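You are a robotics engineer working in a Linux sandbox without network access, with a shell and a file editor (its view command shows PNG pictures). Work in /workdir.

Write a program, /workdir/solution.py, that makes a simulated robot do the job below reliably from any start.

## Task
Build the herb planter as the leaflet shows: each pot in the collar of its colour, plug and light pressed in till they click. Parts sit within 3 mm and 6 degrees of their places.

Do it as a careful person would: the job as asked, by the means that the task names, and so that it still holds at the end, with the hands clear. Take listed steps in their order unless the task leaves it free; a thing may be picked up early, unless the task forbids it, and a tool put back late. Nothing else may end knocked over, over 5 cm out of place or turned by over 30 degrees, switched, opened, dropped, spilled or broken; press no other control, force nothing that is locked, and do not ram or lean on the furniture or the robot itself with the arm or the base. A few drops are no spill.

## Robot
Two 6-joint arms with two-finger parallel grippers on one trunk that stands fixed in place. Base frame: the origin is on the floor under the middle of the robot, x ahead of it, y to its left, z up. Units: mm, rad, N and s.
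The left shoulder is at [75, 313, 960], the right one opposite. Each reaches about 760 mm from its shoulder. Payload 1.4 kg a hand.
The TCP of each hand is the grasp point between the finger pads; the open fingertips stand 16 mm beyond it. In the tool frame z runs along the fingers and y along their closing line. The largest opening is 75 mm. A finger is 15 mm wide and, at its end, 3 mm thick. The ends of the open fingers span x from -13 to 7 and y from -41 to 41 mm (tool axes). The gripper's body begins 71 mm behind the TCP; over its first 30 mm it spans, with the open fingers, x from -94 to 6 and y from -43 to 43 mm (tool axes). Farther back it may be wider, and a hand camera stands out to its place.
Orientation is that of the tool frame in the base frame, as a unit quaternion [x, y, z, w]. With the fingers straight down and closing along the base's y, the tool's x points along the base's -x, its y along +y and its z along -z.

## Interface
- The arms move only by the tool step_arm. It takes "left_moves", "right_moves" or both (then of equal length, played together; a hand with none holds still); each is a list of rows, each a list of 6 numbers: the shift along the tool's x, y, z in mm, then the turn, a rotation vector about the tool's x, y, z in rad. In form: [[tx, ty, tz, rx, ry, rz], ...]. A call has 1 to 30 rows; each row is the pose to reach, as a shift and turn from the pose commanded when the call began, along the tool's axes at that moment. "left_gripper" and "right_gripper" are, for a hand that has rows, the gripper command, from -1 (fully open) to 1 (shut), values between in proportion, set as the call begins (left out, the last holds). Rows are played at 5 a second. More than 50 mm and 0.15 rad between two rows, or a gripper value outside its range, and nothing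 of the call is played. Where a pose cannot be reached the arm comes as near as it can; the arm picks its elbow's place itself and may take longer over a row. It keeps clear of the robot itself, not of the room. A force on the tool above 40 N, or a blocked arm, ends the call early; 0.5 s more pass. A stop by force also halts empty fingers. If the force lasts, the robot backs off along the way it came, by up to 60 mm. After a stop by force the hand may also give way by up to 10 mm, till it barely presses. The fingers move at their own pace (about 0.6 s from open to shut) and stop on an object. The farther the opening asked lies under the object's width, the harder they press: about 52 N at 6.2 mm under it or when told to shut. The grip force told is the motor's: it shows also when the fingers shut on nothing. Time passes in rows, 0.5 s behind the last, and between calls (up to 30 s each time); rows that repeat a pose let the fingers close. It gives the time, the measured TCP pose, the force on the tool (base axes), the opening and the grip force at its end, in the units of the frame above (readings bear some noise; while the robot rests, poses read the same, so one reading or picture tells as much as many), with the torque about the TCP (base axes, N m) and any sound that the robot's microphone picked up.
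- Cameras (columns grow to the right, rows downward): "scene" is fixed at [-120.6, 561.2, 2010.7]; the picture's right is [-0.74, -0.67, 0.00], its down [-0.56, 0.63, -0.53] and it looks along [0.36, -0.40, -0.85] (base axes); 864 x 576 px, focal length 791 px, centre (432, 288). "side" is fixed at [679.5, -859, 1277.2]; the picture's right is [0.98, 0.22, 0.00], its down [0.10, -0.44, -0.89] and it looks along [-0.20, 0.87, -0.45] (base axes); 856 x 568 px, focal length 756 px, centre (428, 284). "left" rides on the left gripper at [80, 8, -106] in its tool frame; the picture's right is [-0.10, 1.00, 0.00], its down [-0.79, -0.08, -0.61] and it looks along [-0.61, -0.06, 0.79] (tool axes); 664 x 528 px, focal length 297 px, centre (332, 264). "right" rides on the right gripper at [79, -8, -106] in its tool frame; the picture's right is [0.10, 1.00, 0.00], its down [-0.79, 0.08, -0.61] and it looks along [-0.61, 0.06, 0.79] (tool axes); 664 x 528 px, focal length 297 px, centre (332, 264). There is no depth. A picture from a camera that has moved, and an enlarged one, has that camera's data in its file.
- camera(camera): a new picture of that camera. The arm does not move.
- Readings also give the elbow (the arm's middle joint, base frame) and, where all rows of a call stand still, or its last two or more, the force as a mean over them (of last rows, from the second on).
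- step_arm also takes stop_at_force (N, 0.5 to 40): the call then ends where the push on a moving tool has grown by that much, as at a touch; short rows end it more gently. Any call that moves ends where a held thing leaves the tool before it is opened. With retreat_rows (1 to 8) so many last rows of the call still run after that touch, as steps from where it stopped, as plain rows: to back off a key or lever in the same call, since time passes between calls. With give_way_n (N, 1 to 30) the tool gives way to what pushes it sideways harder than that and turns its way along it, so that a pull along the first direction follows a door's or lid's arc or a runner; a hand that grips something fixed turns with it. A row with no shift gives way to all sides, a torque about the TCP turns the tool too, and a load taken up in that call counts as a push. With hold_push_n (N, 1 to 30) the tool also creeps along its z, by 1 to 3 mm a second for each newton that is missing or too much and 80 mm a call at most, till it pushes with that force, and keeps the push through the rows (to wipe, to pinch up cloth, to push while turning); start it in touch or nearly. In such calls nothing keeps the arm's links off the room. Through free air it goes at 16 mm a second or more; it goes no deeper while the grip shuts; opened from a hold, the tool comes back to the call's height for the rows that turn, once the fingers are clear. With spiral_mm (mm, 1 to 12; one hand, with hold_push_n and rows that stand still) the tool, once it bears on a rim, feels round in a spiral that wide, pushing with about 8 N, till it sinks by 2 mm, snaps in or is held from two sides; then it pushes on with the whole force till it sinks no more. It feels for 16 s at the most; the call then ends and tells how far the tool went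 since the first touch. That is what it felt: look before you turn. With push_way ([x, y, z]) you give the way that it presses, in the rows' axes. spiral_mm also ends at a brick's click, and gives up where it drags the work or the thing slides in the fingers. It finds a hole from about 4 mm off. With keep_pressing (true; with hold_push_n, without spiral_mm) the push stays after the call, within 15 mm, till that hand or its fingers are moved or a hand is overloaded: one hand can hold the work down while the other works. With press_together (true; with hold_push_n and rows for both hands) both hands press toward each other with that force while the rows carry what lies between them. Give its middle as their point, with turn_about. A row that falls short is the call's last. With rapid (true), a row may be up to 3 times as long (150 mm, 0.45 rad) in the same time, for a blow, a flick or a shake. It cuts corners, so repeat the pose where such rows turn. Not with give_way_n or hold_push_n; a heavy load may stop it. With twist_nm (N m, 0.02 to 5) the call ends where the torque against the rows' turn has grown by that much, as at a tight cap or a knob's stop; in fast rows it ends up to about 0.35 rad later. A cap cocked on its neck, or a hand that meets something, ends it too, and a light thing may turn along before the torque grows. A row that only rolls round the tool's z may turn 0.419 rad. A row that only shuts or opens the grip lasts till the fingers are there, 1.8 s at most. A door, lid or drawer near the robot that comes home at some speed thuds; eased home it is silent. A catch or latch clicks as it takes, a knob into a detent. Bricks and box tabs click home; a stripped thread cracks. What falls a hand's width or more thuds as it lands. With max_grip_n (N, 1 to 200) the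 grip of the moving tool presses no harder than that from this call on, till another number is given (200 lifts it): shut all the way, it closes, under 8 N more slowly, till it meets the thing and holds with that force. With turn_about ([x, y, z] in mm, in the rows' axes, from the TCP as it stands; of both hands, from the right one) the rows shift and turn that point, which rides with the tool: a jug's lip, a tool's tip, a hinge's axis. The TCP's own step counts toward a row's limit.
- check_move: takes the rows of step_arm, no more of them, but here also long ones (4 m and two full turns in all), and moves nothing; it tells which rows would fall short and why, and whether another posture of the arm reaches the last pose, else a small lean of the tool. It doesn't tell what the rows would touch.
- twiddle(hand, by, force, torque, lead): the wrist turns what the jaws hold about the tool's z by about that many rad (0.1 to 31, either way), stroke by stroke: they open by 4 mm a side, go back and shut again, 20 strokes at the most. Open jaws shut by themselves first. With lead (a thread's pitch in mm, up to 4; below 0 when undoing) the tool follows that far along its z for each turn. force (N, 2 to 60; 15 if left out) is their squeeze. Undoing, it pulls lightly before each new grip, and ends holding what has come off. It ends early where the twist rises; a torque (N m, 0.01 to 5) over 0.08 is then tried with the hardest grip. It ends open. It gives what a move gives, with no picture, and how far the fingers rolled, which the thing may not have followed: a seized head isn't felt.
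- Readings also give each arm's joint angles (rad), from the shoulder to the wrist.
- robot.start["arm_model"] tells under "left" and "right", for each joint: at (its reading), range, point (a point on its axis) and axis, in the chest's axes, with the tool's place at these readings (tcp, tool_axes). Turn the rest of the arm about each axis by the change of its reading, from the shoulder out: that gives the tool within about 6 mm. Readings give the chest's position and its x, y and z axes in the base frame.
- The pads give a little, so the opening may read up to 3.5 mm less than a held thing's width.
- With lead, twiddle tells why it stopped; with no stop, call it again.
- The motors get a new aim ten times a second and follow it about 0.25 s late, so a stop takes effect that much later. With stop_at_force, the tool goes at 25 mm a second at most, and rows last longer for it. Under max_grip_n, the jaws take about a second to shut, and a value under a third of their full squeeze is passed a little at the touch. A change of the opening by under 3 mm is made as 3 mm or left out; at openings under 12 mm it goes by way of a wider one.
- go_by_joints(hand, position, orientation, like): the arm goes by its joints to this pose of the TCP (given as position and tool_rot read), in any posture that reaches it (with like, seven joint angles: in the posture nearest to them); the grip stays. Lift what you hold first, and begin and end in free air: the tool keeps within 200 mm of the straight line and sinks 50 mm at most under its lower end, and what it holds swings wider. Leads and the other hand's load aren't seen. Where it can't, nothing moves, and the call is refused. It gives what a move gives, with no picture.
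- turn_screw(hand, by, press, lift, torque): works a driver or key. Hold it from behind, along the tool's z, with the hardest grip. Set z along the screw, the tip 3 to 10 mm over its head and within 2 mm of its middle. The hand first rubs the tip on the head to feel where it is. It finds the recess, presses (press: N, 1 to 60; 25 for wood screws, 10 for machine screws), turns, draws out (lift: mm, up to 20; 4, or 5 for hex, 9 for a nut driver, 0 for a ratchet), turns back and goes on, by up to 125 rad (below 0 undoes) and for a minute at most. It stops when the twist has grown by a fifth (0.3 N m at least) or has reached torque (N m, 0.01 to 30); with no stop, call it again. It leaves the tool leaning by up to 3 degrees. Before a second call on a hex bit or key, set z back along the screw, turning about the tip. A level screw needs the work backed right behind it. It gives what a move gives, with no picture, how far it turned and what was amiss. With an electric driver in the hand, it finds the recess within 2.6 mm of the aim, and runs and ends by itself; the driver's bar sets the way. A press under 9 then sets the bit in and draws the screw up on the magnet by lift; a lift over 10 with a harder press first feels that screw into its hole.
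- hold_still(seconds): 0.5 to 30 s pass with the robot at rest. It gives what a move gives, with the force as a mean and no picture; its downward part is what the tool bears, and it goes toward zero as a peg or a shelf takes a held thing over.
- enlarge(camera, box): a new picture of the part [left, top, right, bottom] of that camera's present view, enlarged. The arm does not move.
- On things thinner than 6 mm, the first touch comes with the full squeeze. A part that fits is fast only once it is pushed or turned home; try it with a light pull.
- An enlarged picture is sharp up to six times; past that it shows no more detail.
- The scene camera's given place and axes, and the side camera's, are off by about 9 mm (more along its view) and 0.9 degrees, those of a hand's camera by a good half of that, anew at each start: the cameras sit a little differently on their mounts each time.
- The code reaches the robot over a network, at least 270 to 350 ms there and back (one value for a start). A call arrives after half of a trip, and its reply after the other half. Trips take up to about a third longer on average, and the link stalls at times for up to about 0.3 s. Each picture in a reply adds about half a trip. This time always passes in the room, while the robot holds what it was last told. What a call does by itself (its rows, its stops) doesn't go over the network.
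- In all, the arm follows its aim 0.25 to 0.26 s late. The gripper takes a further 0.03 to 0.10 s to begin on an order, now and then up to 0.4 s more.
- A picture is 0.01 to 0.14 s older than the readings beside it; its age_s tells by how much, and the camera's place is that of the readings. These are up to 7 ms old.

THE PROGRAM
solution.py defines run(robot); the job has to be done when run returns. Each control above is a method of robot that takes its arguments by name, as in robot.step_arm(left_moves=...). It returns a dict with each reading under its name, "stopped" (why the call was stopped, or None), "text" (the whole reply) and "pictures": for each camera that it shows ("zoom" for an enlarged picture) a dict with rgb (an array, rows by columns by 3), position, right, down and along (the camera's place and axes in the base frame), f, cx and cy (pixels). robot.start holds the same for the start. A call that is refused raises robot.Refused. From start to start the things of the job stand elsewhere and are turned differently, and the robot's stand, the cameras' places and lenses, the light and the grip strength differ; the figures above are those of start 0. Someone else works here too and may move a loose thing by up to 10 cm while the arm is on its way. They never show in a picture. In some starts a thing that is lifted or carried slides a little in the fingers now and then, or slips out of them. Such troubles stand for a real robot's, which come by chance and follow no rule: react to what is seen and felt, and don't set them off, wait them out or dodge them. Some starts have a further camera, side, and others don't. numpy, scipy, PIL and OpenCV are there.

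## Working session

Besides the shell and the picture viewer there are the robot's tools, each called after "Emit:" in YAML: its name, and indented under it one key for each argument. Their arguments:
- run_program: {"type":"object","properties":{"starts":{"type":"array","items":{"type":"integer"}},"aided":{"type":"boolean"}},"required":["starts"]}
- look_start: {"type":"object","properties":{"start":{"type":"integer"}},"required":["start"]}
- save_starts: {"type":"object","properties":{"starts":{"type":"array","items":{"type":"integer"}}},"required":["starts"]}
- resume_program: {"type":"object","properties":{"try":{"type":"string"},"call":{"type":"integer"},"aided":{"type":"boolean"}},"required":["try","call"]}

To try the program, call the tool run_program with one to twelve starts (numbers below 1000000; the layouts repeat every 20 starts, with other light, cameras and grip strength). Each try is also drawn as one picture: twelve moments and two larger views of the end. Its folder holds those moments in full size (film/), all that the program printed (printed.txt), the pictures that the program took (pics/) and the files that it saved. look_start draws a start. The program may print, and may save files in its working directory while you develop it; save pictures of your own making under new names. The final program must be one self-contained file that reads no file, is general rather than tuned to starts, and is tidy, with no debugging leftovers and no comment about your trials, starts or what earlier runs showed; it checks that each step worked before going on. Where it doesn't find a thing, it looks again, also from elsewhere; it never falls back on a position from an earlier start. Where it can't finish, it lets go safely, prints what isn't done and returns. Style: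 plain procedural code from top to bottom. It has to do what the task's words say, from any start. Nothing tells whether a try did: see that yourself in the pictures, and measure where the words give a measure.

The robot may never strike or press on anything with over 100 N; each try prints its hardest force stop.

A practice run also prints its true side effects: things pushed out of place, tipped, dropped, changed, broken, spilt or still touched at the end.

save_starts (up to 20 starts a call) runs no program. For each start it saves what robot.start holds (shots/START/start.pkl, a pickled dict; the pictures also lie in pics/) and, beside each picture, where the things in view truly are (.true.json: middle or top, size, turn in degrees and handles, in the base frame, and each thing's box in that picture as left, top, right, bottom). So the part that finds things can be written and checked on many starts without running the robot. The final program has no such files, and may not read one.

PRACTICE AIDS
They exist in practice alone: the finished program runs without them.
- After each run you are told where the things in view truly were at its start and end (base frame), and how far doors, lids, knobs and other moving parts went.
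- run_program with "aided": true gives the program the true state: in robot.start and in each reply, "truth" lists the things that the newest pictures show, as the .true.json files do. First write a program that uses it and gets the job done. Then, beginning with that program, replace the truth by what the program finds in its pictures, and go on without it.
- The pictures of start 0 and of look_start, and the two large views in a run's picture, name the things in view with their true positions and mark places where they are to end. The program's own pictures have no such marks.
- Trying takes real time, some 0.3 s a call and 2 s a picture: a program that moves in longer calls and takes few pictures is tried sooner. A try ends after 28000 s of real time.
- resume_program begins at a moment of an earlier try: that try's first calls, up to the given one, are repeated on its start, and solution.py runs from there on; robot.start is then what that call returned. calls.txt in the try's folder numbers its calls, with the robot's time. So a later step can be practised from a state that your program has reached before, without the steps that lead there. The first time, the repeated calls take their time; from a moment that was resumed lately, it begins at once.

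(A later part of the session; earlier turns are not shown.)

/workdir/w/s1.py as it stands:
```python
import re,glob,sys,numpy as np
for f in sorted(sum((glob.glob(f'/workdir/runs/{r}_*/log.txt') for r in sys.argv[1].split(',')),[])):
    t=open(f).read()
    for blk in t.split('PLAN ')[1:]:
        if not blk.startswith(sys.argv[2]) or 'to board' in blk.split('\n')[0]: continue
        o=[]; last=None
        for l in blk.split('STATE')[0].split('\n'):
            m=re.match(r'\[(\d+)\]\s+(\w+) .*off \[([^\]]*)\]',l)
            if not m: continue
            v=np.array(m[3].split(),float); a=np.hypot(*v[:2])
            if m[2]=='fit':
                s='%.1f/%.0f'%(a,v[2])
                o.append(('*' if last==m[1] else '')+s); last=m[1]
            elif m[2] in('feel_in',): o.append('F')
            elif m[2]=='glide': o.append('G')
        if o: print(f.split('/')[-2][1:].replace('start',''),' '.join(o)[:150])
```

```bash
cd /workdir; cat src/p2_world.py
```

```text
# ---------------------------------------------------------------- what is known of the world
# Every thing has a pose in its parent's frame and six unknowns (for an arm: its joint
# errors). DOUBT is the covariance of all the unknowns.

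THINGS = ["left", "right", "left mount", "right mount", "left camera", "right camera", "scene camera", "side camera", *part_shapes()]
SLOT = {name: slice(6 * k, 6 * k + 6) for k, name in enumerate(THINGS)}
DOUBT = np.zeros((6 * len(THINGS),) * 2)
POSE, PARENT, SHAPES = {}, {}, {}
READ, JOINTS, JOINT_ERROR, COMMAND, SAG, LAST_VIEW = {}, {}, {}, {}, {}, {}
HEARD = []


def where(name):
    if name in SIDES:
        return arm_chain(name, JOINTS[name] + JOINT_ERROR[name])[0]
    return POSE[name] if PARENT[name] is None else where(PARENT[name]) @ POSE[name]


def twists(name):
    """How the thing moves (speed at the base's origin, turn) with each unknown."""
    if name in SIDES:
        motion = twists(name + " mount")
        _, points, axes = arm_chain(name, JOINTS[name] + JOINT_ERROR[name])
        motion[:, SLOT[name]] = np.vstack([np.cross(points, axes).T, axes.T])
        return motion
    motion = twists(PARENT[name]) if PARENT[name] else np.zeros((6, len(DOUBT)))
    T = where(name)
    motion[:, SLOT[name]] = np.block([[T[:3, :3], np.cross(T[:3, 3], T[:3, :3].T).T], [np.zeros((3, 3)), T[:3, :3]]])
    return motion


def loosen(name, shift, angle):
    """Admits that the thing may have moved by so many mm and degrees (one number, or one for each axis)."""
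    DOUBT[SLOT[name], SLOT[name]] += np.diag(np.r_[np.broadcast_to(shift, 3), np.broadcast_to(angle, 3) * DEG] ** 2)


def set_thing(name, parent, T, shift, angle):
    """Puts a thing at the pose T (base frame); from now on it moves with the parent."""
    PARENT[name], POSE[name] = parent, inverse(where(parent)) @ T if parent else T
    DOUBT[SLOT[name], :] = DOUBT[:, SLOT[name]] = 0
    loosen(name, shift, angle)


def forget(name):
    POSE.pop(name, None)
    PARENT.pop(name, None)


def is_known(name):
    return name is None or name in SIDES or name in POSE and is_known(PARENT[name])


def placed_things():
    return [name for name in SHAPES if is_known(name)]


def solids_at(name, T):
    return [(T, solid) for solid in SHAPES[name]]


def solids_of(*names):
    """The solids of these things and arms, as (pose, solid)."""
    solids = []
    for name in names:
        if name in SIDES:
            solids += arm_solids(name, JOINTS[name] + JOINT_ERROR[name], READ[name + "_grip_width"])
        else:
            solids += solids_at(name, where(name))
    return solids


def correct(change):
    for name in THINGS:
        step = change[SLOT[name]]
        if name in SIDES:
            JOINT_ERROR[name] = JOINT_ERROR[name] + step
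        elif name in POSE:
            POSE[name] = POSE[name] @ pose(step[:3], turn(step[3:]))


def snapshot():
    return dict(POSE), dict(PARENT), dict(JOINT_ERROR), DOUBT.copy()


def restore(state):
    for table, saved in zip((POSE, PARENT, JOINT_ERROR), state):
        table.clear()
        table.update(saved)
    DOUBT[:] = state[3]


def take_readings(reply):
    READ.update(reply)
    HEARD.append(reply["text"])
    for hand, side in SIDES.items():
        q = reply[hand + "_joint angles"]
        q = np.array([-side * q[0], q[1], q[3], q[4], side * (q[5] - np.pi / 2), -side * q[6]])
        moved = np.abs(q - JOINTS.get(hand, q))
        DOUBT[SLOT[hand], SLOT[hand]] += np.diag((np.minimum(moved, .004) * [.4, .4, .4, .7, .7, .7]) ** 2
                                                 + moved * .004 ** 2)
        JOINTS[hand] = q


def camera_pose(picture):
    axes = Rotation.from_matrix(np.c_[picture["right"], picture["down"], picture["along"]])
    return pose(picture["position"], axes.as_matrix())


def start_world(start):
    for table in (POSE, PARENT, SHAPES, READ, JOINTS, LAST_VIEW, HEARD):
        table.clear()
    DOUBT[:] = 0
    SHAPES.update(part_shapes())
    for hand in SIDES:
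        points = np.array(start["arm_model"][hand]["point"])
        set_thing(hand + " mount", None, pose(np.r_[points[0, :2], points[1, 2]] + start["chest position"]), 12, (.4, 1, 0))
        loosen(hand, np.array([.7, 1, 1]) * DEG, (3, 2, 2.2))
        JOINT_ERROR[hand], SAG[hand] = np.zeros(6), np.zeros(6)
    take_readings(start)
    for hand in SIDES:
        COMMAND[hand] = JOINTS[hand]
        drift = twists(hand)[:3] + np.cross(twists(hand)[3:].T, where(hand)[:3, 3]).T
        DOUBT[:] -= DOUBT @ drift.T @ np.linalg.inv(drift @ DOUBT @ drift.T + 5 ** 2 * np.eye(3)) @ drift @ DOUBT
    for camera, picture in start["pictures"].items():
        on_hand = camera in SIDES
        set_thing(camera + " camera", camera if on_hand else None, camera_pose(picture),
                  (5, 5, 8) if on_hand else (9, 9, 14), .45 if on_hand else .8)
        LAST_VIEW[camera] = dict(picture, camera=camera)


# ---------------------------------------------------------------- pictures

FOUND = .42     # the share of a thing's edges that must show


def photograph(robot, camera):
    LAST_VIEW[camera] = dict(robot.camera(camera=camera)["pictures"][camera], camera=camera)
    return LAST_VIEW[camera]


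def pixels_of(picture, points):
    """Column, row and depth of points (base frame) in the picture."""
    local = carried(inverse(where(picture["camera"] + " camera")), points)
    centre = np.array([picture["cx"], picture["cy"]]) - .5
    return local[..., :2] / np.maximum(local[..., 2:], 1.) * picture["f"] + centre, local[..., 2]


def in_picture(picture, points, border=3):
    pixels, depth = pixels_of(picture, points)
    size = np.array(picture["rgb"].shape[1::-1])
    return (pixels > border).all(-1) & (pixels < size - 1 - border).all(-1) & (depth > 15)


def close_up(robot, camera, point, radius):
    """An enlarged picture of what lies within the radius round the point."""
    view = LAST_VIEW[camera]
    size = np.array(view["rgb"].shape[1::-1])
    middle, depth = pixels_of(view, point)
    half = size / 2 * np.clip(2 * radius * view["f"] / max(depth, 1) / size[1], 1 / 5, 1)
    middle = np.clip(middle, half, size - half)
    reply = robot.enlarge(camera=camera, box=[int(v) for v in np.r_[middle - half, middle + half]])
    return dict(reply["pictures"]["zoom"], camera=camera)


def first_hits(eye, ways, solids):
    """For each ray: the distance to the first solid, and that solid's number (-1: none)."""
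    nearest, number = np.full(len(ways), np.inf), np.full(len(ways), -1)
    for k, (T, solid) in enumerate(solids):
        to_middle = carried(T, solid["middle"]) - eye
        near = np.nonzero(to_middle @ to_middle - (ways @ to_middle) ** 2 < (solid["radius"] + .5) ** 2)[0]
        if len(near):
            t = ray_to_solid(solid, carried(inverse(T), eye), ways[near] @ T[:3, :3])
            first = t < nearest[near]
            nearest[near[first]], number[near[first]] = t[first], k
    return nearest, number


def rays_through(picture, pixels):
    flat = (pixels - [picture["cx"] - .5, picture["cy"] - .5]) / picture["f"]
    return unit(np.c_[flat, np.ones(len(flat))]) @ where(picture["camera"] + " camera")[:3, :3].T


def colour_gap(rgb, colour):
    """How unlike the colour each pixel is, in spreads. Glass, metal and the unknown look like anything."""
    if colour not in COLOURS:
        return np.full(rgb.shape[:-1], 2.5)
    bright, bright_spread, red, blue, along, across = COLOURS[colour]
    logs = np.log(rgb + 12.) - (np.log(1 - rgb / 272) / 2 if colour in VIVID else 0)
    a, b = logs[..., 0] - logs[..., 1] - red, logs[..., 2] - logs[..., 1] - blue
    c, s = unit(np.array([red, blue]))
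    return np.sqrt(((logs.mean(-1) - bright) / bright_spread) ** 2
                   + ((a * c + b * s) / along) ** 2 + ((b * c - a * s) / across) ** 2)


def sample(image, pixels):
    pixels = pixels.astype(np.float32)
    return cv2.remap(image, pixels[..., 0], pixels[..., 1], cv2.INTER_LINEAR)


def expected_edges(picture, names):
    """Points where the picture should show a colour edge of the named things, as a dict of arrays."""
    C = where(picture["camera"] + " camera")
    eye, rows = C[:3, 3], []
    owners, solids = zip(*[(name, solid) for name in [*SIDES, *placed_things()] for solid in solids_of(name)])
    for number, (name, (T, solid)) in enumerate(zip(owners, solids)):
        if name not in names or solid["colour"] == "robot":
            continue
        own_eye = carried(inverse(T), eye)
        pitch = np.clip(7 * np.linalg.norm(own_eye - solid["middle"]) / picture["f"], 1.2, 8)
        points, tangents, edge = edge_points(solid, own_eye, pitch)
        for sign in (1, -1):
            outward = sign * unit(np.cross(tangents, points - own_eye))
            X = carried(T, points + solid["bevel"] * outward)
            columns = [X, tangents @ T[:3, :3].T, outward @ T[:3, :3].T, np.full(len(X), number), edge + 40 * number,
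                       np.full(len(X), solid["bevel"]), np.full(len(X), THINGS.index(name)), np.abs(outward[:, :2]).argmax(1)]
            shown = in_picture(picture, X)
            rows.append([column[shown] for column in columns])
    X, tangents, outward, number, edge, bevel, thing, facing = (np.concatenate(column) for column in zip(*rows))
    pixel, depth = pixels_of(picture, X)
    normal = unit(pixels_of(picture, X + .1 * tangents)[0] - pixel) @ [[0, 1], [-1, 0]]
    normal *= np.sign(((pixels_of(picture, X + .1 * outward)[0] - pixel) * normal).sum(1))[:, None]
    scale, far = picture["f"] / depth, np.linalg.norm(X - eye, axis=1)
    aside = np.maximum(1., (.3 + .45 * bevel) * scale)[:, None] * normal
    t, hit = first_hits(eye, rays_through(picture, np.vstack([pixel - aside, pixel + aside, pixel])), solids)
    t, hit = t.reshape(3, -1), hit.reshape(3, -1)
    inner, outer = np.array([s["colour"] for _, s in solids] + ["unknown"])[hit[:2]]
    keep = ((hit[0] == number) & (inner != outer) & ~np.isin(outer, ["robot", "finger"]) & (np.abs(t[0] - far) < 25 + 5 * bevel)
            & (t[2] > far - 2 - 4 * bevel) & (t[1] > far - 6 - 4 * bevel) & (inner != "dark"))
    keep &= ~(((inner == "white") | (outer == "white")) & (np.abs(t[1] - far) < 4 + 4 * bevel) & (inner != "glass"))   # in a contact's shade
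    table = dict(X=X, pixel=pixel, normal=normal, scale=scale, edge=edge, thing=thing, facing=facing, inner=inner, outer=outer)
    return {key: value[keep] for key, value in table.items()}


def edge_candidates(picture, edges, reach, most=5):
    """The likeliest real edges across each expected one, as offsets in pixels and merits,
    and whether the picture shows a wrong colour on its inner side."""
    if "smooth" not in picture:
        picture["smooth"] = cv2.GaussianBlur(picture["rgb"].astype(np.float32), (0, 0), .7)
    steps = np.arange(-np.ceil(reach.max()) - 4, np.ceil(reach.max()) + 4.1, .5)
    line = edges["pixel"][:, None] + steps[None, :, None] * edges["normal"][:, None]
    along = (edges["normal"] @ [[0, 1], [-1, 0]])[:, None]
    rgb = sum(sample(picture["smooth"], line + k * along) for k in (-1.3, 0, 1.3)) / 3
    gaps = np.zeros((2,) + rgb.shape[:2])
    for gap, colours in zip(gaps, (edges["inner"], edges["outer"])):
        for colour in set(colours):
            gap[colours == colour] = np.minimum(colour_gap(rgb[colours == colour], colour), 9)
    strength = np.linalg.norm(rgb[:, 5:-1] - rgb[:, 1:-5], axis=2)
    before, here, after = strength[:, :-2], strength[:, 1:-1], strength[:, 2:]
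    inside, outside = gaps[:, :, :-8], gaps[:, :, 8:]
    change = outside[0] - inside[0] + inside[1] - outside[1]
    change[~np.isin(edges["inner"], list(COLOURS))] += 1.5
    change[(edges["inner"] == "white") & (edges["outer"] == "unknown")] += 1.2
    merit = (np.clip(change / 4, 0, 1) * np.clip((here - 8) / 25, 0, 1)
             / (1 + (inside[0] / 4.5) ** 4) / (1 + (outside[1] / 6) ** 4))
    merit *= (here >= before) & (here > after) & (np.abs(steps[4:-4]) <= reach[:, None])
    offset = steps[4:-4] + .25 * np.clip((before - after) / np.minimum(before - 2 * here + after, -1e-6), -1, 1)
    best = np.argsort(-merit, axis=1)[:, :most]
    wrong = gaps[0][:, (steps > -4) & (steps < -1)].min(1) > 4.5
    return np.take_along_axis(offset, best, 1), np.take_along_axis(merit, best, 1), wrong


def pixel_slopes(picture, edges):
    """How far each expected edge moves across itself, in pixels, with each unknown."""
    camera = picture["camera"] + " camera"
    C = where(camera)
    local = carried(inverse(C), edges["X"])
    g = np.c_[edges["normal"], -(edges["normal"] * local[:, :2]).sum(1) / local[:, 2]] @ C[:3, :3].T
    g = np.c_[g, np.cross(edges["X"], g)] * edges["scale"][:, None]
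    slopes = np.zeros((len(g), len(DOUBT)))
    for k in set(edges["thing"]):
        slopes[edges["thing"] == k] = g[edges["thing"] == k] @ (twists(THINGS[k]) - twists(camera))
    return slopes


def best_match(A, offsets, merits, noise, weight, done, widely):
    """Finds the change y that brings the most edges (A y) onto candidates; y + done has a unit prior."""
    def refine(y, blurs):
        for blur in blurs:
            spread = np.hypot(noise, blur * np.linalg.norm(A, axis=1))
            miss = offsets - (A @ y)[:, None]
            pull = merits / (1 + (miss / (2 * spread[:, None])) ** 2) ** 2
            w = pull.max(1) * weight / spread ** 2
            target = np.take_along_axis(offsets, pull.argmax(1)[:, None], 1)[:, 0]
            information = A.T @ (A * w[:, None]) + np.eye(len(y))
            y = np.linalg.solve(information, A.T @ (w * target) - done)
        return 3 * (pull.max(1) * weight).sum() - ((y + done) ** 2).sum() / 2, y, information

    guesses = np.zeros((1, A.shape[1]))
    if widely and A.shape[1] > 1:       # the last two unknowns move the edges most: try them on a grid
        grid = np.mgrid[-3.6:3.7:.2, -3.6:3.7:.2].reshape(2, -1).T
        spread = np.hypot(noise, .1 * np.linalg.norm(A, axis=1) + .3 * np.linalg.norm(A[:, :-2], axis=1))
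        misses = np.float32(offsets.T / spread)[:, None] - np.float32(grid @ A[:, -2:].T / spread)
        scores = ((np.float32(merits.T)[:, None] / (1 + misses ** 2)).max(0) @ weight).reshape(37, 37)
        peaks = np.argsort(-(scores * (scores == cv2.dilate(scores, np.ones((3, 3))))).ravel())
        guesses = np.vstack([guesses, np.random.default_rng(0).normal(size=(30, A.shape[1]))])
        guesses[1:19, -2:] = grid[peaks[[0] * 6 + [1] * 3 + list(range(9))]]
        guesses[10:19, :-2] = 0
    found = [refine(guesses[0], [.03, .01, 0, 0])] + [refine(y, [.3, .2, .1, .06, .03, .01, 0, 0]) for y in guesses]
    return max(found, key=lambda f: f[0])[1:]


def fit(pictures, names, rounds=3):
    """Corrects the world by the pictures.

    Gives for each named thing a match in each picture: how many of its edge points showed, how many should have,
    and how many are belied by the colour (rows), of those that face along its x and its y (columns)."""
    before, scales = snapshot(), np.sqrt(np.diag(DOUBT)) + 1e-9
    values, vectors = np.linalg.eigh(DOUBT / np.outer(scales, scales))
    root = scales[:, None] * vectors[:, values > 1e-9] * np.sqrt(values[values > 1e-9])
    done, left_over = np.zeros(root.shape[1]), np.eye(root.shape[1])
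    matches = np.zeros((len(THINGS), len(pictures), 3, 2))
    for round_ in range(rounds):
        rows = []
        for number, picture in enumerate(pictures):
            edges = expected_edges(picture, names)
            if len(edges["X"]) < 5:
                continue
            A = pixel_slopes(picture, edges) @ root
            noise = np.hypot(.3, .15 * edges["scale"])
            spread = np.linalg.norm(A, axis=1) * .4 ** round_
            offsets, merits, wrong = edge_candidates(picture, edges, np.minimum(3 * spread + 3 * noise + 1.5, 90))
            _, group, count = np.unique(edges["edge"], return_inverse=True, return_counts=True)
            labels = np.c_[edges["thing"], np.full(len(A), number), edges["facing"]]
            rows.append((A, offsets, merits, wrong, noise, count[group] ** -.5, labels))
        if not rows:
            return dict(zip(THINGS, matches))
        A, offsets, merits, wrong, noise, weight, labels = (np.concatenate(column) for column in zip(*rows))
        values, vectors = np.linalg.eigh(A.T @ (A * (weight / noise ** 2)[:, None]))
        seen = vectors[:, values > .01]
        y, information = best_match(A @ seen, offsets, merits, noise, weight, done @ seen, round_ == 0)
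        correct(root @ seen @ y)
        done += seen @ y
        left_over = np.eye(len(done)) + seen @ (np.linalg.inv(information) - np.eye(len(y))) @ seen.T
    DOUBT[:] = root @ left_over @ root.T
    found = ((np.abs(offsets - (A @ seen @ y)[:, None]) < 3 * noise[:, None]) & (merits > .15)).any(1)
    if found.mean() < .33:
        restore(before)
    for row, counted in enumerate((found, 1, wrong & ~found)):
        np.add.at(matches[:, :, row], tuple(labels.T), counted)
    return dict(zip(THINGS, matches))


def share(name, matches):
    """The share of the thing's edge points that showed; if it is not round, on its worse side."""
    found, expected, _ = np.sum(matches, 0)
    return found.sum() / (expected.sum() + 10) if name in ROUND else min(found / (expected + 5))


def is_gone(name, matches):
    """Whether enough of the thing should show and does not, and no single picture shows it well."""
    found, expected, wrong = np.sum(matches, (0, 2))
    return (wrong + .25 * (expected - found - wrong) > .7 * found + 9
            and all(share(name, [match]) < .55 for match in matches))


def evidence(picture, colour):
    """A function of points: how well the picture shows the colour there, and whether they are in view.

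    What the things found so far account for counts little."""
    height, width = picture["rgb"].shape[:2]
    pixels, eye = np.mgrid[2:width:4, 2:height:4].T, where(picture["camera"] + " camera")[:3, 3]
    solids = solids_of(*SIDES, *placed_things())
    far, hit = first_hits(eye, rays_through(picture, pixels.reshape(-1, 2)), solids)
    shown = np.array([s["colour"] for _, s in solids] + ["unknown"])[hit].reshape(pixels.shape[:2])
    known = cv2.resize(cv2.dilate(np.uint8(shown == colour), np.ones((3, 3))), (width, height))
    likeness = np.float32(np.where(known, .35, 1) / (1 + (colour_gap(picture["rgb"], colour) / 2.8) ** 6))
    far = cv2.resize(np.float32(np.minimum(far, 9999)).reshape(shown.shape), (width, height), interpolation=cv2.INTER_NEAREST)

    def at(points):
        pixels = pixels_of(picture, points)[0]
        in_view = in_picture(picture, points) & (np.linalg.norm(points - eye, axis=-1) < sample(far, pixels) + 30)
        return np.float32([sample(likeness, pixels) * in_view, in_view])

    return at


def search(pictures, marks, base, half_size, pitch, headings):
    """The poses that best explain the marks' colours in the pictures, best first, as (score, pose).

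    They are sought on the plane of the pose `base`, within half_size round its origin."""
    points = np.vstack([group for _, _, group in marks])
    pad = int(np.hypot(points[:, 0], points[:, 1]).max() / pitch) + 2
    nx, ny = (int(h / pitch) for h in half_size)
    grid = np.stack(np.meshgrid(np.arange(-nx - pad, nx + pad + 1), np.arange(-ny - pad, ny + pad + 1), [0],
                                indexing="ij"), -1)[:, :, 0] * float(pitch)
    layers = {}
    for colour in {mark[0] for mark in marks}:
        views = [evidence(picture, colour) for picture in pictures]
        for z in {z for mark in marks if mark[0] == colour for z in mark[2][:, 2]}:
            shows, in_view = np.stack([view(carried(base, grid + z * UP)) for view in views], 1)
            layers[colour, z, True] = (shows.sum(0) + .05) / (in_view.sum(0) + .2)
            layers[colour, z, False] = np.maximum((in_view - shows).max(0), .5 * (1 - in_view.max(0)))
    found = []
    for heading in headings:
        score = 1.
        for colour, shows, group in marks:
            cells = np.round(group @ turn([0, 0, heading]).T / pitch).astype(int) + pad
            score = score * sum(layers[colour, z, shows][i:i + 2 * nx + 1, j:j + 2 * ny + 1]
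                                for (i, j, _), z in zip(cells, group[:, 2])) / len(group)
        for _ in range(3):
            i, j = np.unravel_index(score.argmax(), score.shape)
            found.append((score[i, j] ** (1 / len(marks)), base @ upright((i - nx) * pitch, (j - ny) * pitch, 0, heading)))
            score[max(i - 8, 0):i + 9, max(j - 8, 0):j + 9] = 0
    return sorted(found, key=lambda f: -f[0])
```

```bash
cd /workdir; cat src/p4_find.py; cat w/rec.py; cat w/lg.sh; cat w/ed.py; ls runs | tail -40
```

```text
# ---------------------------------------------------------------- finding the parts

# A way a part rests: its pose over a point of the board, its marks over that point, the headings
# it is sought at, and how much it may differ from the pose found so (mm and degrees, in its own axes).
Rest = collections.namedtuple("Rest", "pose marks headings shift angle")
NEAR_AREA, FAR_AREA = BOARD + (25, 20), BOARD + (140, 30)      # where parts are sought at first, and after a mishap
ALL_ROUND, HALF_ROUND = np.arange(0, 360, 4) * DEG, np.arange(184, 360, 4) * DEG


def standing(name, height, headings, lift, tilt):
    marks = [(colour, shows, points + height * UP) for colour, shows, points in MARKS[name]]
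    return Rest(upright(0, 0, height), marks, headings, (7, 7, lift), (tilt, tilt, 3 * (len(headings) > 1)))


STANDING = {name: standing(name, *how) for name, how in {
    "trough": (0, HALF_ROUND + 88 * DEG, .3, .1), "deck": (12, ALL_ROUND, .5, .2), "light": (0, ALL_ROUND, 2, 2),
    "gauge": (2, [0], .7, 2), **dict.fromkeys(["plug", *POTS], (0, [0], .3, .3))}.items()}
DECK_OFF_ITS_HOLDER = standing("deck", 4, ALL_ROUND, 4, 2)
MISSED = set()      # the parts that a close look did not bear out
ATTITUDES = [turn([0, 0, heading]) @ turn([0, tilt, 0]) for tilt in np.linspace(0, np.pi, 10)
             for heading in np.linspace(0, 2 * np.pi, 1 + int(18 * np.sin(tilt)), endpoint=False)]


def cameras():
    return [camera for camera in ("left", "right", "scene", "side") if camera in LAST_VIEW]


def anchors():
    return [name for name in placed_things() if "holder" not in name]


def pictures_of(robot, point, radius, which=None):
    """Close-ups of the place from all cameras that face it."""
    around = point + np.vstack([np.eye(3), -np.eye(3)]) * radius / 2
    return [close_up(robot, camera, point, radius) for camera in which or cameras()
            if in_picture(LAST_VIEW[camera], around, 10).sum() > 1]


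def lay(name, rest, T):
    """Enters a part as resting over about the point T of the board, or of the table; at first it is in its holder."""
    middle = carried(inverse(where("board")) @ T, rest.marks[0][2]).mean(0)
    drop = BOARD_THICKNESS * (np.abs(middle[:2]) > BOARD).any()
    set_thing(name, "board", shifted(T, -drop * UP) @ rest.pose, rest.shift, rest.angle)
    if name + " holder" in SHAPES and name + " holder" not in POSE:
        set_thing(name + " holder", name, T, 0, 0)


def leave_holder(name):
    if PARENT.get(name + " holder") == name:
        set_thing(name + " holder", "board", where(name + " holder"), 0, 0)


def best_fit(pictures, name, guesses):
    """Tries guesses (functions that enter the thing), and keeps the one that the pictures bear out best, if any."""
    before = snapshot()
    best = (FOUND, before)
    for guess in guesses:
        guess()
        height = where(name)[2, 3]
        score = share(name, fit(pictures, [name])[name])
        if score > best[0] and (name == "board" or where(name)[2, 3] > height - 8):     # a part cannot sink in
            best = (score, snapshot())
        restore(before)
        if best[0] > .7:
            break
    restore(best[1])
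    return best[1] is not before


def distinct(guesses):
    """The poses of the guesses that are any good, without those that are much like a better one."""
    kept = []
    for score, T in sorted(guesses, key=lambda guess: -guess[0])[:60]:
        if score > .35 and all(np.abs(as_step(inverse(T) @ better) / [12, 12, 12, .15, .15, .15]).max() > 1 for better in kept):
            kept.append(T)
    return kept


def tumbled(pictures, name):
    """Poses of a round part, in any attitude and at any height, that match the patches of its colour, as (score, pose)."""
    colour = SHAPES[name][0]["colour"]
    coloured = np.array([solid["colour"] == colour for solid in SHAPES[name]] + [False])
    points = outline(list(itertools.compress(solids_at(name, np.eye(4)), coloured)))
    width, _, height = np.ptp(points, axis=0)
    size = np.hypot(width, height) / 2
    marks = [(colour, True, ring(width / 4, 0, 8)), (colour, False, ring(1.3 * size, 0))]
    patches = [found for z in (8, 30, 55, 85) for found in search(pictures, marks, shifted(where("board"), z * UP), FAR_AREA, 4, [0])]
    views, found = [evidence(picture, colour) for picture in pictures], []
    for centre in [T[:3, 3] for T in distinct(patches)[:8]]:
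        poses = [pose(centre - axes[:, 2] * height / 2, axes) for axes in ATTITUDES]
        shifts, agreement, contrast, expected = np.mgrid[-4:5, -4:5, -4:5].reshape(3, -1).T * size / 7, 0, 10, 10
        for picture, view in zip(pictures, views):
            eye = where(picture["camera"] + " camera")[:3, 3]
            across = np.linalg.svd([centre - eye])[2][1:]
            window = centre + np.mgrid[-10:11, -10:11].reshape(2, -1).T @ across * size / 8
            shows, in_view = view(shifts[:, None] + window)
            should = np.float32([coloured[first_hits(eye, unit(window - eye), solids_at(name, T))[1]] for T in poses]).T
            count = in_view.sum(1, keepdims=True) + 1
            shows, area = shows - in_view * shows.sum(1, keepdims=True) / count, in_view @ should
            agreement += shows @ should
            contrast += (shows ** 2).sum(1, keepdims=True)
            expected += area - area ** 2 / count
        correlation = agreement / np.sqrt(contrast * expected)
        found += [(scores.max(), shifted(T, shifts[scores.argmax()])) for T, scores in zip(poses, correlation.T)]
    return found


def guesses_for(pictures, name, fallen):
    """Guesses of where a part is: in its seat, in its holder, standing on or beside the board, or fallen there."""
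    holder = name + " holder"
    if name in MOVED and is_known(SPECS[name].host):
        score, T = search(pictures, MARKS[name], pose_of(seat_of(name)), (6, 6), 3, [0])[0]
        if score > .5:
            yield functools.partial(set_thing, name, SPECS[name].host, T, 3, 3)
    if holder in POSE:
        yield functools.partial(lay, name, STANDING[name], where(holder))
    for rest in [STANDING[name]] + [DECK_OFF_ITS_HOLDER] * (fallen and name == "deck"):
        marks = rest.marks + ([] if holder in POSE else MARKS.get(holder, []))
        for T in distinct(search(pictures, marks, where("board"), FAR_AREA if fallen else NEAR_AREA, 3, rest.headings))[:6]:
            yield functools.partial(lay, name, rest, T)
    if fallen and name in ROUND:
        for T in distinct(tumbled(pictures, name))[:8]:
            yield functools.partial(set_thing, name, "board", T, 6, (10, 10, 0))


def find(pictures, name, fallen=False):
    leave_holder(name)
    forget(name)
    return best_fit(pictures, name, guesses_for(pictures, name, fallen))


def lookout(hand, number):
    """Poses high above the near edge of the work: 0 is out of the way, from the others the camera overlooks it."""
    side = SIDES[hand]
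    x, y, heading = ((170, 535, 65), (345, 380, -15), (360, 170, -10), (400, 300, 0))[number]
    return pose((x, side * y, 1030), leaning(side * heading * DEG, 20 * DEG))


def find_board(picture):
    guesses = sorted((search([picture], MARKS["board"], upright(550, 0, z), (250, 350), 8, HALF_ROUND)[0]
                      for z in range(660, 880, 20)), key=lambda guess: -guess[0])
    return best_fit([picture], "board", [functools.partial(set_thing, "board", None, T, (30, 30, 40), (.1, .1, 3))
                                         for _, T in guesses[:4]])


def overview(robot, camera):
    """Close-ups of the two halves of the board from a fixed camera."""
    return [close_up(robot, camera, carried(where("board"), (x, 0, 80)), 235) for x in (-210, 210)]


def survey(robot):
    """Finds the board and, roughly, the parts on it, with the arms out of the way."""
    for hand in SIDES:
        travel(robot, hand, lookout(hand, 0))
    if not any(find_board(photograph(robot, camera)) for camera in cameras()[2:] * 2):
        raise Trouble("the board was not found")
    pictures = overview(robot, "scene")
    for picture in pictures:
        fit([picture], anchors(), 4)
    for name in STANDING:
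        find(pictures, name)
    for hand in SIDES:
        travel(robot, hand, lookout(hand, 1))
        fit([close_up(robot, hand, where(hand)[:3, 3], 48)], [hand])


def take_stock(robot):
    """Checks that all things are where they are thought to be, and seeks those that are not."""
    for number in (1, 2, 0, 3):
        for hand in SIDES:
            travel(robot, hand, lookout(hand, number))
        pictures = overview(robot, "scene") + [photograph(robot, camera) for camera in cameras() if camera != "scene"]
        fits = [fit([picture], anchors(), 4) for picture in pictures]
        for name in STANDING:
            matches = [one[name][0] for one in fits]
            if name not in POSE or name in MISSED or is_gone(name, matches):
                find(pictures, name, fallen=bool(TRIED) or number != 1)
            elif is_known(name) and share(name, matches) < FOUND:
                best_fit(pictures, name, [functools.partial(loosen, name, 5, 2)])
        MISSED.clear()
        if all(is_known(name) for name in STANDING):
            return
    raise Trouble("not found: " + ", ".join(name for name in STANDING if not is_known(name)))
"""dev wrapper: records robot calls for offline replay, logs fits"""
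import sys,pickle,time,numpy as np,cv2
import sol as S
from dbg import six,fmt,overlay
from lm import sheet
class Stop(Exception): pass
class Rec:
    def __init__(s,robot): s.robot=robot; s.start=robot.start; s.Refused=robot.Refused; s.f=open('rec.pkl','wb'); pickle.dump(('start',{},robot.start),s.f); s.n=0
    def __getattr__(s,n):
        def call(**kw):
            r=getattr(s.robot,n)(**kw); s.n+=1; pickle.dump((n,kw,r),s.f); s.f.flush(); return r
        return call
def load(p):
    out=[]
    with open(p,'rb') as f:
        while True:
            try: out.append(pickle.load(f))
            except EOFError: return out
class Replay:
    class Refused(Exception): pass
    def __init__(s,p): s.L=load(p); s.start=s.L[0][2]; s.n=0
    def __getattr__(s,n):
        def call(**kw):
            if n=='step_arm':
                if s.n+1<len(s.L) and s.L[s.n+1][0]=='step_arm' and s.L[s.n+1][1].keys()==kw.keys(): s.n+=1
                return [e for e in s.L[:s.n+1] if e[0] in('step_arm','start')][-1][2]
            s.n+=1
            while s.n<len(s.L) and s.L[s.n][0]=='step_arm': S.take_readings(s.L[s.n][2]); s.n+=1
            if s.n>=len(s.L): raise EOFError
            m,k,r=s.L[s.n]
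            if m!=n or k.get('camera')!=kw.get('camera'): raise EOFError((s.n,m,n))
            return r
        return call
def describe(name,r):
    o=f'{name} {r.hand} w{r.hold.width:.0f}'
    for T in (S.where(name),S.pose_of(r.place)):
        z=(T@r.grip)[:3,2]; x=(T@r.grip)[:3,0]-.5*z
        o+=f' | head {np.degrees(np.arctan2(z[1],z[0])):.0f} lean {np.degrees(np.arccos(-z[2])):.0f}'+(f' top {np.degrees(np.arctan2(T[1,2],T[0,2])):.0f}' if T[2,2]<.6 else '')
    return o+f' to {r.place.host}'
def nm(name):
    try: return S.next_move([name])
    except S.Trouble: return None
def instrument(robot,logf,save=None):
    """logs the main calls of sol; save: folder for overlays"""
    import os
    out=open(logf,'w') if isinstance(logf,str) else logf
    cur={'name':None,'place':None}; t0=time.time()
    def L(*a): print(f'[{robot.n}]',*a,file=out,flush=True)
    def off():
        n=cur['name']
        if n is None or not S.is_known(n) or not S.is_known(cur['place'].host): return ''
        o=S.as_step(S.inverse(S.pose_of(cur['place']))@S.where(n)); o[3:]*=57.3
        if abs(o[:2]).max()<40: return 'off '+str(o.round(1))
        if S.PARENT[n] in S.SIDES: return 'inhand '+str(six(S.inverse(S.POSE[n])).round(1))
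        return 'at '+str(six(S.where(n)).round(1))
    def wrap(n,after=None,before=None):
        f=getattr(S,n)
        def g(*a,**k):
            b=before(*a,**k) if before else None
            r=f(*a,**k)
            if after: after(r,b,*a,**k)
            return r
        setattr(S,n,g)
    def pm(r,b,names,*a):
        name=cur['name']=r.name; cur['place']=r.place
        L('PLAN',describe(name,r),f't {time.time()-t0:.0f}')
    wrap('next_move',pm)
    def af(r,b,pics,names,*a,**k):
        n=cur['name']; d=''
        for h in S.SIDES:
            if any(p['camera']==h for p in pics): d+=f' d{h[0].upper()} {six(S.inverse(b[h])@S.where(h))[:3].round(1)}'
        L(' fit',''.join(p['camera'][:2] for p in pics),' '.join('%s:%d/%d/%d'%(k[:3],*r[k].sum((0,2))) for k in names if k==n or len(names)==1 or k==getattr(S.SPECS.get(n),'host','trough')),off(),d)
        if save:
            pickle.dump((robot.n,n,[p['camera'] for p in pics],dict(S.JOINTS),{k:S.where(k) for k in [*S.SIDES,*S.placed_things()]},dict(S.PARENT),r),open('states.pkl','ab'))
            os.makedirs(save,exist_ok=True)
            for k,p in enumerate(pics): cv2.imwrite(f'{save}/{robot.n:03d}_{k}{p["camera"]}.jpg',overlay(p,list(names))[...,::-1],[1,92])
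    wrap('fit',af,lambda *a,**k:{h:S.where(h) for h in S.SIDES})
    def mv(tag):
        def f(r,b,rb,h,T,*a,**k):
            L(' '+tag,h[0],'miss',(S.where(h)[:3,3]-T[:3,3]).round(1),'F',S.READ[h+'_contact_force'],'w',S.READ[h+'_grip_width'],off() if S.load_of(h) else '',S.READ['stopped'] or '')
        return f
    for n in('travel','settle','glide','feel_in'): wrap(n,mv(n))
    wrap('set_grip',lambda r,b,rb,h,*a,**k:L(' grip',h[0],a,r,S.READ[h+'_grip_force']))
    def pl(r,b,rb,h,*a,**k):
        for l in S.READ['text'].split('\n'):
            if l.strip() and not l.startswith(('stops so far','clock','left_','right_','chest','left joints','right joints')): L('  TEXT',l)
    wrap('play',pl)
    def st(*a,**k): save_state(robot.n); L('STATE',robot.n); cur['name']=None
    wrap('empty_hands',None,st)
    wrap('take_stock',lambda r,b,*a:L('STOCK done:',[n[:5] for n in S.SPECS if S.is_done(n)]))
    wrap('find',lambda r,b,p,n,**k:L('FIND',n,r,six(S.where(n)).round(1) if r else ''))
    wrap('draw_out',lambda r,b,rb,h,*a:L('DRAWN',robot.n-b),lambda *a:robot.n)
    wrap('press_home',lambda r,b,*a:L('PRESSED',S.CLICKED))
    seen=[]
    def pr(*a):
        L('PRINT',*a); seen.append(a)
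        if len(seen)<5 or 'Trouble' not in a[0]: print(f'[{robot.n}]',*a)
    S.print=pr
    return L,cur,off,wrap
def true_world():
    U=S.upright; D=S.DEG
    S.set_thing('board',None,U(550,-70,761,-90*D),0,0)
    for n,T in {'trough':U(580,-70,761,-90*D),'deck':U(550,175,773,0),'basil pot':U(430,-400,761),'chive pot':U(430,-315,761),'thyme pot':U(425,280,761),'parsley pot':U(510,280,761),'plug':U(505,-320,761),'gauge':U(585,280,763),'light':U(635.5,-360,761,-90*D)}.items():
        S.set_thing(n,'board',T,*((2,1) if n=='light' else (.3,.1)))
        if n+' holder' in S.SHAPES: S.set_thing(n+' holder',n,T@S.inverse(S.STANDING[n].pose),0,0)
STATE=['POSE','PARENT','READ','JOINTS','JOINT_ERROR','COMMAND','SAG','LAST_VIEW','MOVED','TRIED']
def save_state(n): pickle.dump(({k:dict(getattr(S,k)) for k in STATE},S.DOUBT.copy(),set(S.CLICKED)),open(f'state{n}.pkl','wb'))
def load_state(p):
    import collections
    if not hasattr(S,'Grip'): S.Grip=collections.namedtuple('Grip','hand pose hold')
    t,d,c=pickle.load(open(p,'rb')); S.CLICKED.clear(); S.CLICKED.update(c); S.SHAPES.update(S.part_shapes())
    for k in t: getattr(S,k).clear(); getattr(S,k).update(t[k])
    if len(d)<len(S.DOUBT):
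        i=np.concatenate([np.r_[S.SLOT[n]] for n in S.THINGS if n!='deck holder']); S.DOUBT[:]=0; S.DOUBT[np.ix_(i,i)]=d
        if 'board' in S.POSE: S.set_thing('deck holder','board',S.where('board')@S.upright(-245,0,0,np.pi/2),0,0)
    else: S.DOUBT[:]=d
    for n,v in S.MOVED.items():
        if isinstance(v,S.Place): S.MOVED[n]=(S.SPECS[n].holds[0],v)
        elif not isinstance(v[0],S.Hold): S.MOVED[n]=(S.SPECS[n].holds[0],v[1])
def drops(robot,prob,L):
    rng=np.random.default_rng(int(abs(robot.start['pictures']['scene']['position'][0])*1000)); f=S.pick_up; done=set()
    def g(robot,hand,name,*a):
        f(robot,hand,name,*a)
        if name in done or name not in S.LYING: return
        done.add(name)
        if rng.random()>prob.get(name,prob['pot']): return
        B=S.where('board'); W=S.where(name); obst=S.obstacles_for(hand)
        for k in range(300):
            a=rng.uniform(0,2*np.pi); tilt=rng.uniform(38,48)*S.DEG; p=(S.inverse(B)@W)[:3,3]+np.r_[rng.uniform(-1,1,2)*(30+k/2),0]
            p[2]=24 if name!='plug' else 45
            if not(-100<p[1]<60 and abs(p[0])<350): continue
            P=S.pose(S.carried(B,p),S.turn([tilt*np.cos(a),tilt*np.sin(a),0])@W[:3,:3]); T=P@S.inverse(S.POSE[name])
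            if S.slack(hand,T)>.1 and T[2,2]<-.4 and S.clearance(S.arm_solids(hand,S.joints_for(hand,T),75),obst)>14 and S.clearance(S.solids_at(name,P),S.solids_of(*[n for n in S.placed_things() if n not in(name,'board')]))>20: break
        else: return
        S.travel(robot,hand,T); S.settle(robot,hand,T,5); S.set_grip(robot,hand,75); S.glide(robot,hand,S.backed_off(T,50))
        L('DROP',name,P[:3,3].round(),P[:3,2].round(2)); raise S.Trouble('dev drop '+name[:3])
    S.pick_up=g
def full(robot,state=None,drop=None,until=None):
    robot=Rec(robot)
    if state:
        run,n=state; load_state(f'/workdir/runs/{run}/state{n}.pkl'); robot.n=n; moved,cl=dict(S.MOVED),set(S.CLICKED)
        S.start_world=lambda s:None
        class Keep(dict):
            def clear(s): pass
        class KeepS(set):
            def clear(s): pass
        import collections
        class KeepD(collections.defaultdict):
            def clear(s): pass
        S.TRIED=KeepD(list,S.TRIED); S.MOVED=Keep(moved); S.CLICKED=KeepS(cl)
    t=time.time(); L=instrument(robot,'log.txt','ov')[0]
    if drop: drops(robot,drop,L)
    if until:
        ts=S.take_stock
        def ts2(r):
            ts(r)
            if S.is_done(until): raise Stop
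        S.take_stock=ts2
    try: S.run(robot)
    except Stop: print('dev stop')
    except Exception:
        import traceback; open('crash.txt','w').write(traceback.format_exc()); print('CRASH',traceback.format_exc().splitlines()[-1][:100])
    print('real s',round(time.time()-t),'cpu',round(time.process_time()))
# compact log view: lg.sh run from to
grep -v "TEXT$\|TEXT $" /workdir/runs/$1/log.txt | sed -e 's/  */ /g' -e 's/\[ /[/g' -e 's/ \]/]/g' -e 's/ F \[[^]]*\]//' -e 's/ w [0-9.]*//' | awk -F'[][]' -v a=${2:-0} -v b=${3:-9999} '$2>=a && $2<=b' | cut -c1-${4:-150}
def edit(p,*pairs):
    p='/workdir/'+p; s=open(p).read()
    for a,b in zip(pairs[::2],pairs[1::2]):
        assert s.count(a)==1,(p,a,s.count(a))
        s=s.replace(a,b)
    open(p,'w').write(s)
038_start56
039_start70
039_start71
039_start72
039_start73
039_start74
039_start75
040_start57
040_start61
040_start74
040_start76
040_start77
040_start78
041_start80
041_start81
041_start82
041_start83
041_start84
041_start85
041_start86
041_start87
041_start88
041_start89
041_start90
041_start91
042_start81
042_start86
043_start86
044_start100
044_start101
044_start106
044_start81
044_start92
044_start93
044_start94
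044_start95
044_start96
044_start97
044_start98
044_start99
```

```bash
cd /workdir/w; sh lg.sh 044_start106 660 730 170; python s1.py 041,044 light 2>/dev/null | cut -c1-260 | head -40
```

```text
[670] DRAWN 11
[671] glide r miss [-4.5 -1.5 -9.1] inhand [-0.7 -8.3 177.6 -94.4 94.1 49.1] 
[673] settle r miss [-3.6 0.3 -4.6] inhand [-0.7 -8.3 177.6 -94.4 94.1 49.1] 
[675] fit risc tro:41/41/0 lig:303/380/20 inhand [-0.4 -3.6 176.8 -96.1 95.3 47.6] dR [-2.7 1.7 2.5]
[676] travel r miss [-0.3 0.5 8.6] off [-3. 3.1 68.7 1.1 0.8 0.6] 
[677] travel l miss [-1.3 3.3 2.] 
[679] settle r miss [-0.2 -0.8 0.9] off [0.3 -0.2 60.9 -0. 0.1 0.] 
[682] fit lescsi tro:404/404/0 lig:109/140/0 off [3.7 0.6 59.5 -0.2 0. 0.8] dL [2.1 0.8 -0.8]
[684] settle r miss [-1.9 -0.7 4.3] off [0.6 -1.7 45.3 0. -0. 0.2] 
[687] fit lescsi tro:400/400/0 lig:149/155/0 off [1.6 -1.4 46.7 0.4 0. 0.5] dL [0.7 0.2 -0.2]
[689] settle r miss [1.8 0.6 -5.] off [-0.3 1.1 36. -0.3 -0.1 0.] 
[692] fit lescsi tro:364/367/0 lig:53/172/0 off [0.1 1.6 36.9 0. 0.1 -0.] dL [-0.3 -0.1 -0.1]
[692] fit lescsi tro:371/371/0 lig:177/184/0 off [0.9 14.8 34.6 3.6 0.2 2.5] dL [-0.3 -0.1 -0.1]
[694] settle r miss [-4.5 -4.4 -7.9] off [7.4 -5. 33.2 -0.1 -1. -0.5] 
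[697] fit lescsi tro:340/367/25 lig:69/162/0 off [6.8 -6.2 32.6 -0.2 -0.9 -0.5] dL [-0.5 0.2 -0.2]
[697] fit lescsi tro:343/343/0 lig:130/166/0 off [11.4 -12.2 35.8 0.2 -1.8 -3.3] dL [-0.5 0.2 -0.2]
[698] TEXT right hand out of reach, approached as far as the arm can: row 12 (row 12: the arm can't take that pose from this posture; short by 11.0 mm and 0.017 rad)
[698] feel_in r miss [-4.3 -8.4 -6.5] off [14. -4. 28.3 0.2 -1.8 -2.] 
[701] fit lescsi tro:349/349/0 lig:155/167/4 off [13.7 -11.4 27.5 -1.9 -2.8 -2.1] dL [-0. -0.1 0.1]
[702] glide r miss [11.9 -9.8 29.2] off [9.6 26.2 26.6 4.6 0. -0.8] 
[705] fit lescsi tro:358/397/22 lig:36/207/0 off [10.5 27.3 28.6 5.5 -0.4 -0.5] dL [0.5 -0.6 -0.]
[705] fit lescsi tro:358/397/22 lig:35/203/0 off [12. 25.3 30.9 4.4 -0.1 -0.] dL [0.5 -0.6 -0.]
[705] PRINT Trouble: the light is not where it was
[705] STATE 705
[706] grip r (0, 200) 19.6 58.1
[707] travel l miss [4.9 -0.4 -1.4] 
[708] travel r miss [-13.8 -1.4 -57.2] 
[709] travel l miss [4.8 -0.2 -1.3] 
[713] PRINT Trouble: something is in the way of the right hand
[715] glide r miss [-0. -2.9 -4.2] 
[716] TEXT heard: thud
[716] grip r (26.6,) 26.6 0.1
[717] glide r miss [-26.6 -9. -32.4] 
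[721] fit leriscsi tro:363/374/0 dL [-3. -0.6 -1.] dR [1.5 0.7 -4.2]
[721] PRINT Trouble: the light is not where it was
[721] STATE 721
[722] travel l miss [2. -0.7 -0.5] 
[723] TEXT right hand out of reach, approached as far as the arm can: row 7 (row 7: joint 4 at its end (1 is at the shoulder); short by 19.0 mm and 0.017 rad)
[723] PRINT Trouble: the right arm fell short: out of reach
[723] STATE 723
[724] travel l miss [3. 0.2 -0.3] 
[725] travel r miss [-9.8 5.9 13.5] 
[730] fit sc tro:58/58/0 
[730] fit sc tro:73/73/0 
[730] fit le tro:71/119/3 dL [0.6 0.4 -0.3]
[730] fit ri tro:53/67/0 dR [-0. -0.3 -0.8]
[730] fit si tro:110/113/0 
[730] fit scsclerisi lig:82/390/145 dL [0. 0. 0.] dR [0. 0. 0.]
[730] fit scsclerisi lig:21/321/107 dL [0. 0. 0.] dR [0. 0. 0.]
[730] fit scsclerisi lig:72/312/17 dL [0. 0. 0.] dR [0. 0. 0.]
[730] fit scsclerisi lig:39/432/83 dL [0. 0. 0.] dR [0. 0. 0.]
[730] fit scsclerisi lig:28/393/67 dL [0. 0. 0.] dR [0. 0. 0.]
[730] fit scsclerisi lig:39/432/87 dL [0. 0. 0.] dR [0. 0. 0.]
[730] fit scsclerisi lig:29/408/65 dL [0. 0. 0.] dR [0. 0. 0.]
[730] fit scsclerisi lig:52/377/41 dL [0. 0. 0.] dR [0. 0. 0.]
[730] FIND light False 
44_100 4.8/60 0.9/40 F 0.5/24 G 0.7/3 0.2/-0
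44_101 2.3/62 1.4/40 2.6/40 2.9/41 F 0.6/18 G 0.2/1 0.1/-0
44_106 3.7/60 2.1/47 1.6/37 *14.8/35 9.2/33 *16.7/36 F 17.8/28 G 29.2/29 *28.0/31
44_81 7.8/60 3.0/44 1.7/44 0.7/41 F 0.7/21 G 0.6/2 0.1/0
44_93 6.6/58 1.2/45 F 0.3/21 G 0.3/4 0.2/-0
44_94 2.1/62 2.3/40 *2.5/43 0.8/43 *13.6/42 1.1/40 F 0.6/20 G 0.6/2 0.1/-0
44_95 4.0/61 2.1/41 1.3/38 2.0/37 F 0.6/23 G 0.7/2 0.3/-0
44_96 7.9/62 0.6/42 F 0.6/19 G 0.4/2 0.1/-0
44_97 3.3/60 1.2/42 1.9/43 1.8/44 F 0.3/23 G 0.5/2 0.1/0
44_98 1.8/59 1.1/40 F 0.8/23 G 0.4/2 0.1/0
44_99 7.2/62 1.7/39 1.6/39 1.5/39 F 0.9/17 G 0.4/1 0.4/0
```

```bash
cd /workdir/w; sh lg.sh 044_start92 150 200 170 | grep -v " fit " | head -40; cat k9.py; cat k3.py; ls ../runs/044_start92 | head -30; ls ../runs/040_start74 | head -30
```

```text
[153] STATE 153
[154] travel l miss [8.4 0.1 1.8] 
[155] travel r miss [3.5 2.9 3.5] 
[160] STOCK done: ['deck']
[160] PLAN parsley pot left w51 | head -16 lean 55 | head -37 lean 55 to deck t 599
[161] travel r miss [0.3 3.5 5.8] 
[162] grip l (68.9,) 69.9 0.0
[163] travel l miss [5.5 5.1 12.5] 
[166] glide l miss [2. 1.2 5.] 
[170] settle l miss [-0.2 -0.9 -0.2] 
[173] glide l miss [2. 1.4 1.8] 
[177] settle l miss [-0.9 -0.6 0.1] 
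[179] settle l miss [0.7 -0. 0.3] 
[180] grip l (0, 7) 50.0 10.3
[181] glide l miss [-4.7 -0.3 -5.] inhand [-2.2 -7.3 60.5 -79.5 103.6 41.5] 
[182] settle l miss [-2.5 -0.1 -3.9] inhand [-2.2 -7.3 60.5 -79.5 103.6 41.5] 
[185] TEXT stopped in row 23 (left hand): the held thing left the tool; the commanded pose is now the measured one
[185] PRINT Trouble: the left arm fell short: stopped in row 23 (left hand): the held thing left the tool; the commanded pose is now the measured one
[185] STATE 185
[186] grip l (0, 7) 0.0 41.6
[187] grip l (37.5,) 38.0 0.0
[188] travel l miss [1.4 -0.1 1.9] 
[189] travel r miss [0.4 1.7 9.] 
[194] FIND parsley pot True [589.4 232.2 775.2 -94.7 30.3 114.6]
[194] STOCK done: ['deck']
[194] PLAN chive pot right w51 | head -0 lean 30 | head 23 lean 30 to deck t 717
[195] travel l miss [-2.1 -2. 1.5] 
[196] grip r (68.9,) 68.5 0.1
[197] travel r miss [3.5 0.2 10.3] 
[200] glide r miss [1.6 -0.5 6.9] 
import rec,sol as S,numpy as np,time,sys
D=S.DEG
def flip(h): return S.pose((0,0,h),S.turn([np.pi,0,0]))
C=[((505,-320,0),flip(21.2))]+[((505,-300,0),S.upright(0,0,0,a*D)@S.LYING['plug']) for a in (0,45,90,135,180,-90)]+[((470,-200,0),flip(21.2))]
for p,A in C[int(sys.argv[1])::2]:
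    name='plug'; rec.load_state('/workdir/runs/042_start81/state151.pkl'); S.TRIED.clear()
    for k in (*S.POTS,'gauge'): S.leave_holder(k); S.set_thing(k,'deck',S.pose_of(S.seat_of(k)),1,1)
    S.set_thing(name,'board',S.upright(p[0],p[1],S.where('board')[2,3]+p[2])@A,1,1); print(name,p,A[:3,2].round(1),'sunk',[S.sunk_by(k) for k in S.SPECS])
    for k in range(5):
        t=time.time(); pl=rec.nm(name); print('   ',pl and rec.describe(name,pl),pl and S.pose_of(pl.place)[:3,3].round(),round(time.time()-t),'s',flush=True)
        if not pl or pl.place.host!='board': break
        S.set_thing(name,'board',S.pose_of(pl.place),1,1)
import rec,sol as S,numpy as np,re,time,sys,glob
for run in sys.argv[1].split(','):
    run=f'/workdir/runs/{run}'
    t=open(run+'/log.txt').read()
    for name in S.SPECS:
        if 'PLAN '+name not in t or len(sys.argv)>2 and name[:3] not in sys.argv[2]: continue
        i=t.index('PLAN '+name); n=int(re.findall(r'STATE (\d+)',t[:i])[-1]); 
        if n==0:
            n=int(re.findall(r'STATE (\d+)',t[i:])[0]); rec.load_state(f'{run}/state{n}.pkl'); S.set_thing('deck','board',S.where('board')@S.upright(-245,0,12,np.pi/2),1,1)
        else: rec.load_state(f'{run}/state{n}.pkl')
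        t0=time.time()
        p=rec.nm(name)
        print(run[-7:],p and rec.describe(name,p),f'{time.time()-t0:.0f}s',flush=True)
calls.txt
film
film.png
log.txt
ov
pics
printed.txt
rec.pkl
solution.py
state0.pkl
state153.pkl
state185.pkl
state247.pkl
state309.pkl
state374.pkl
state381.pkl
state388.pkl
state395.pkl
state402.pkl
state409.pkl
state78.pkl
states.pkl
calls.txt
film
film.png
log.txt
ov
pics
printed.txt
rec.pkl
solution.py
state0.pkl
state138.pkl
state173.pkl
state189.pkl
state196.pkl
state203.pkl
state210.pkl
state217.pkl
state67.pkl
states.pkl
```

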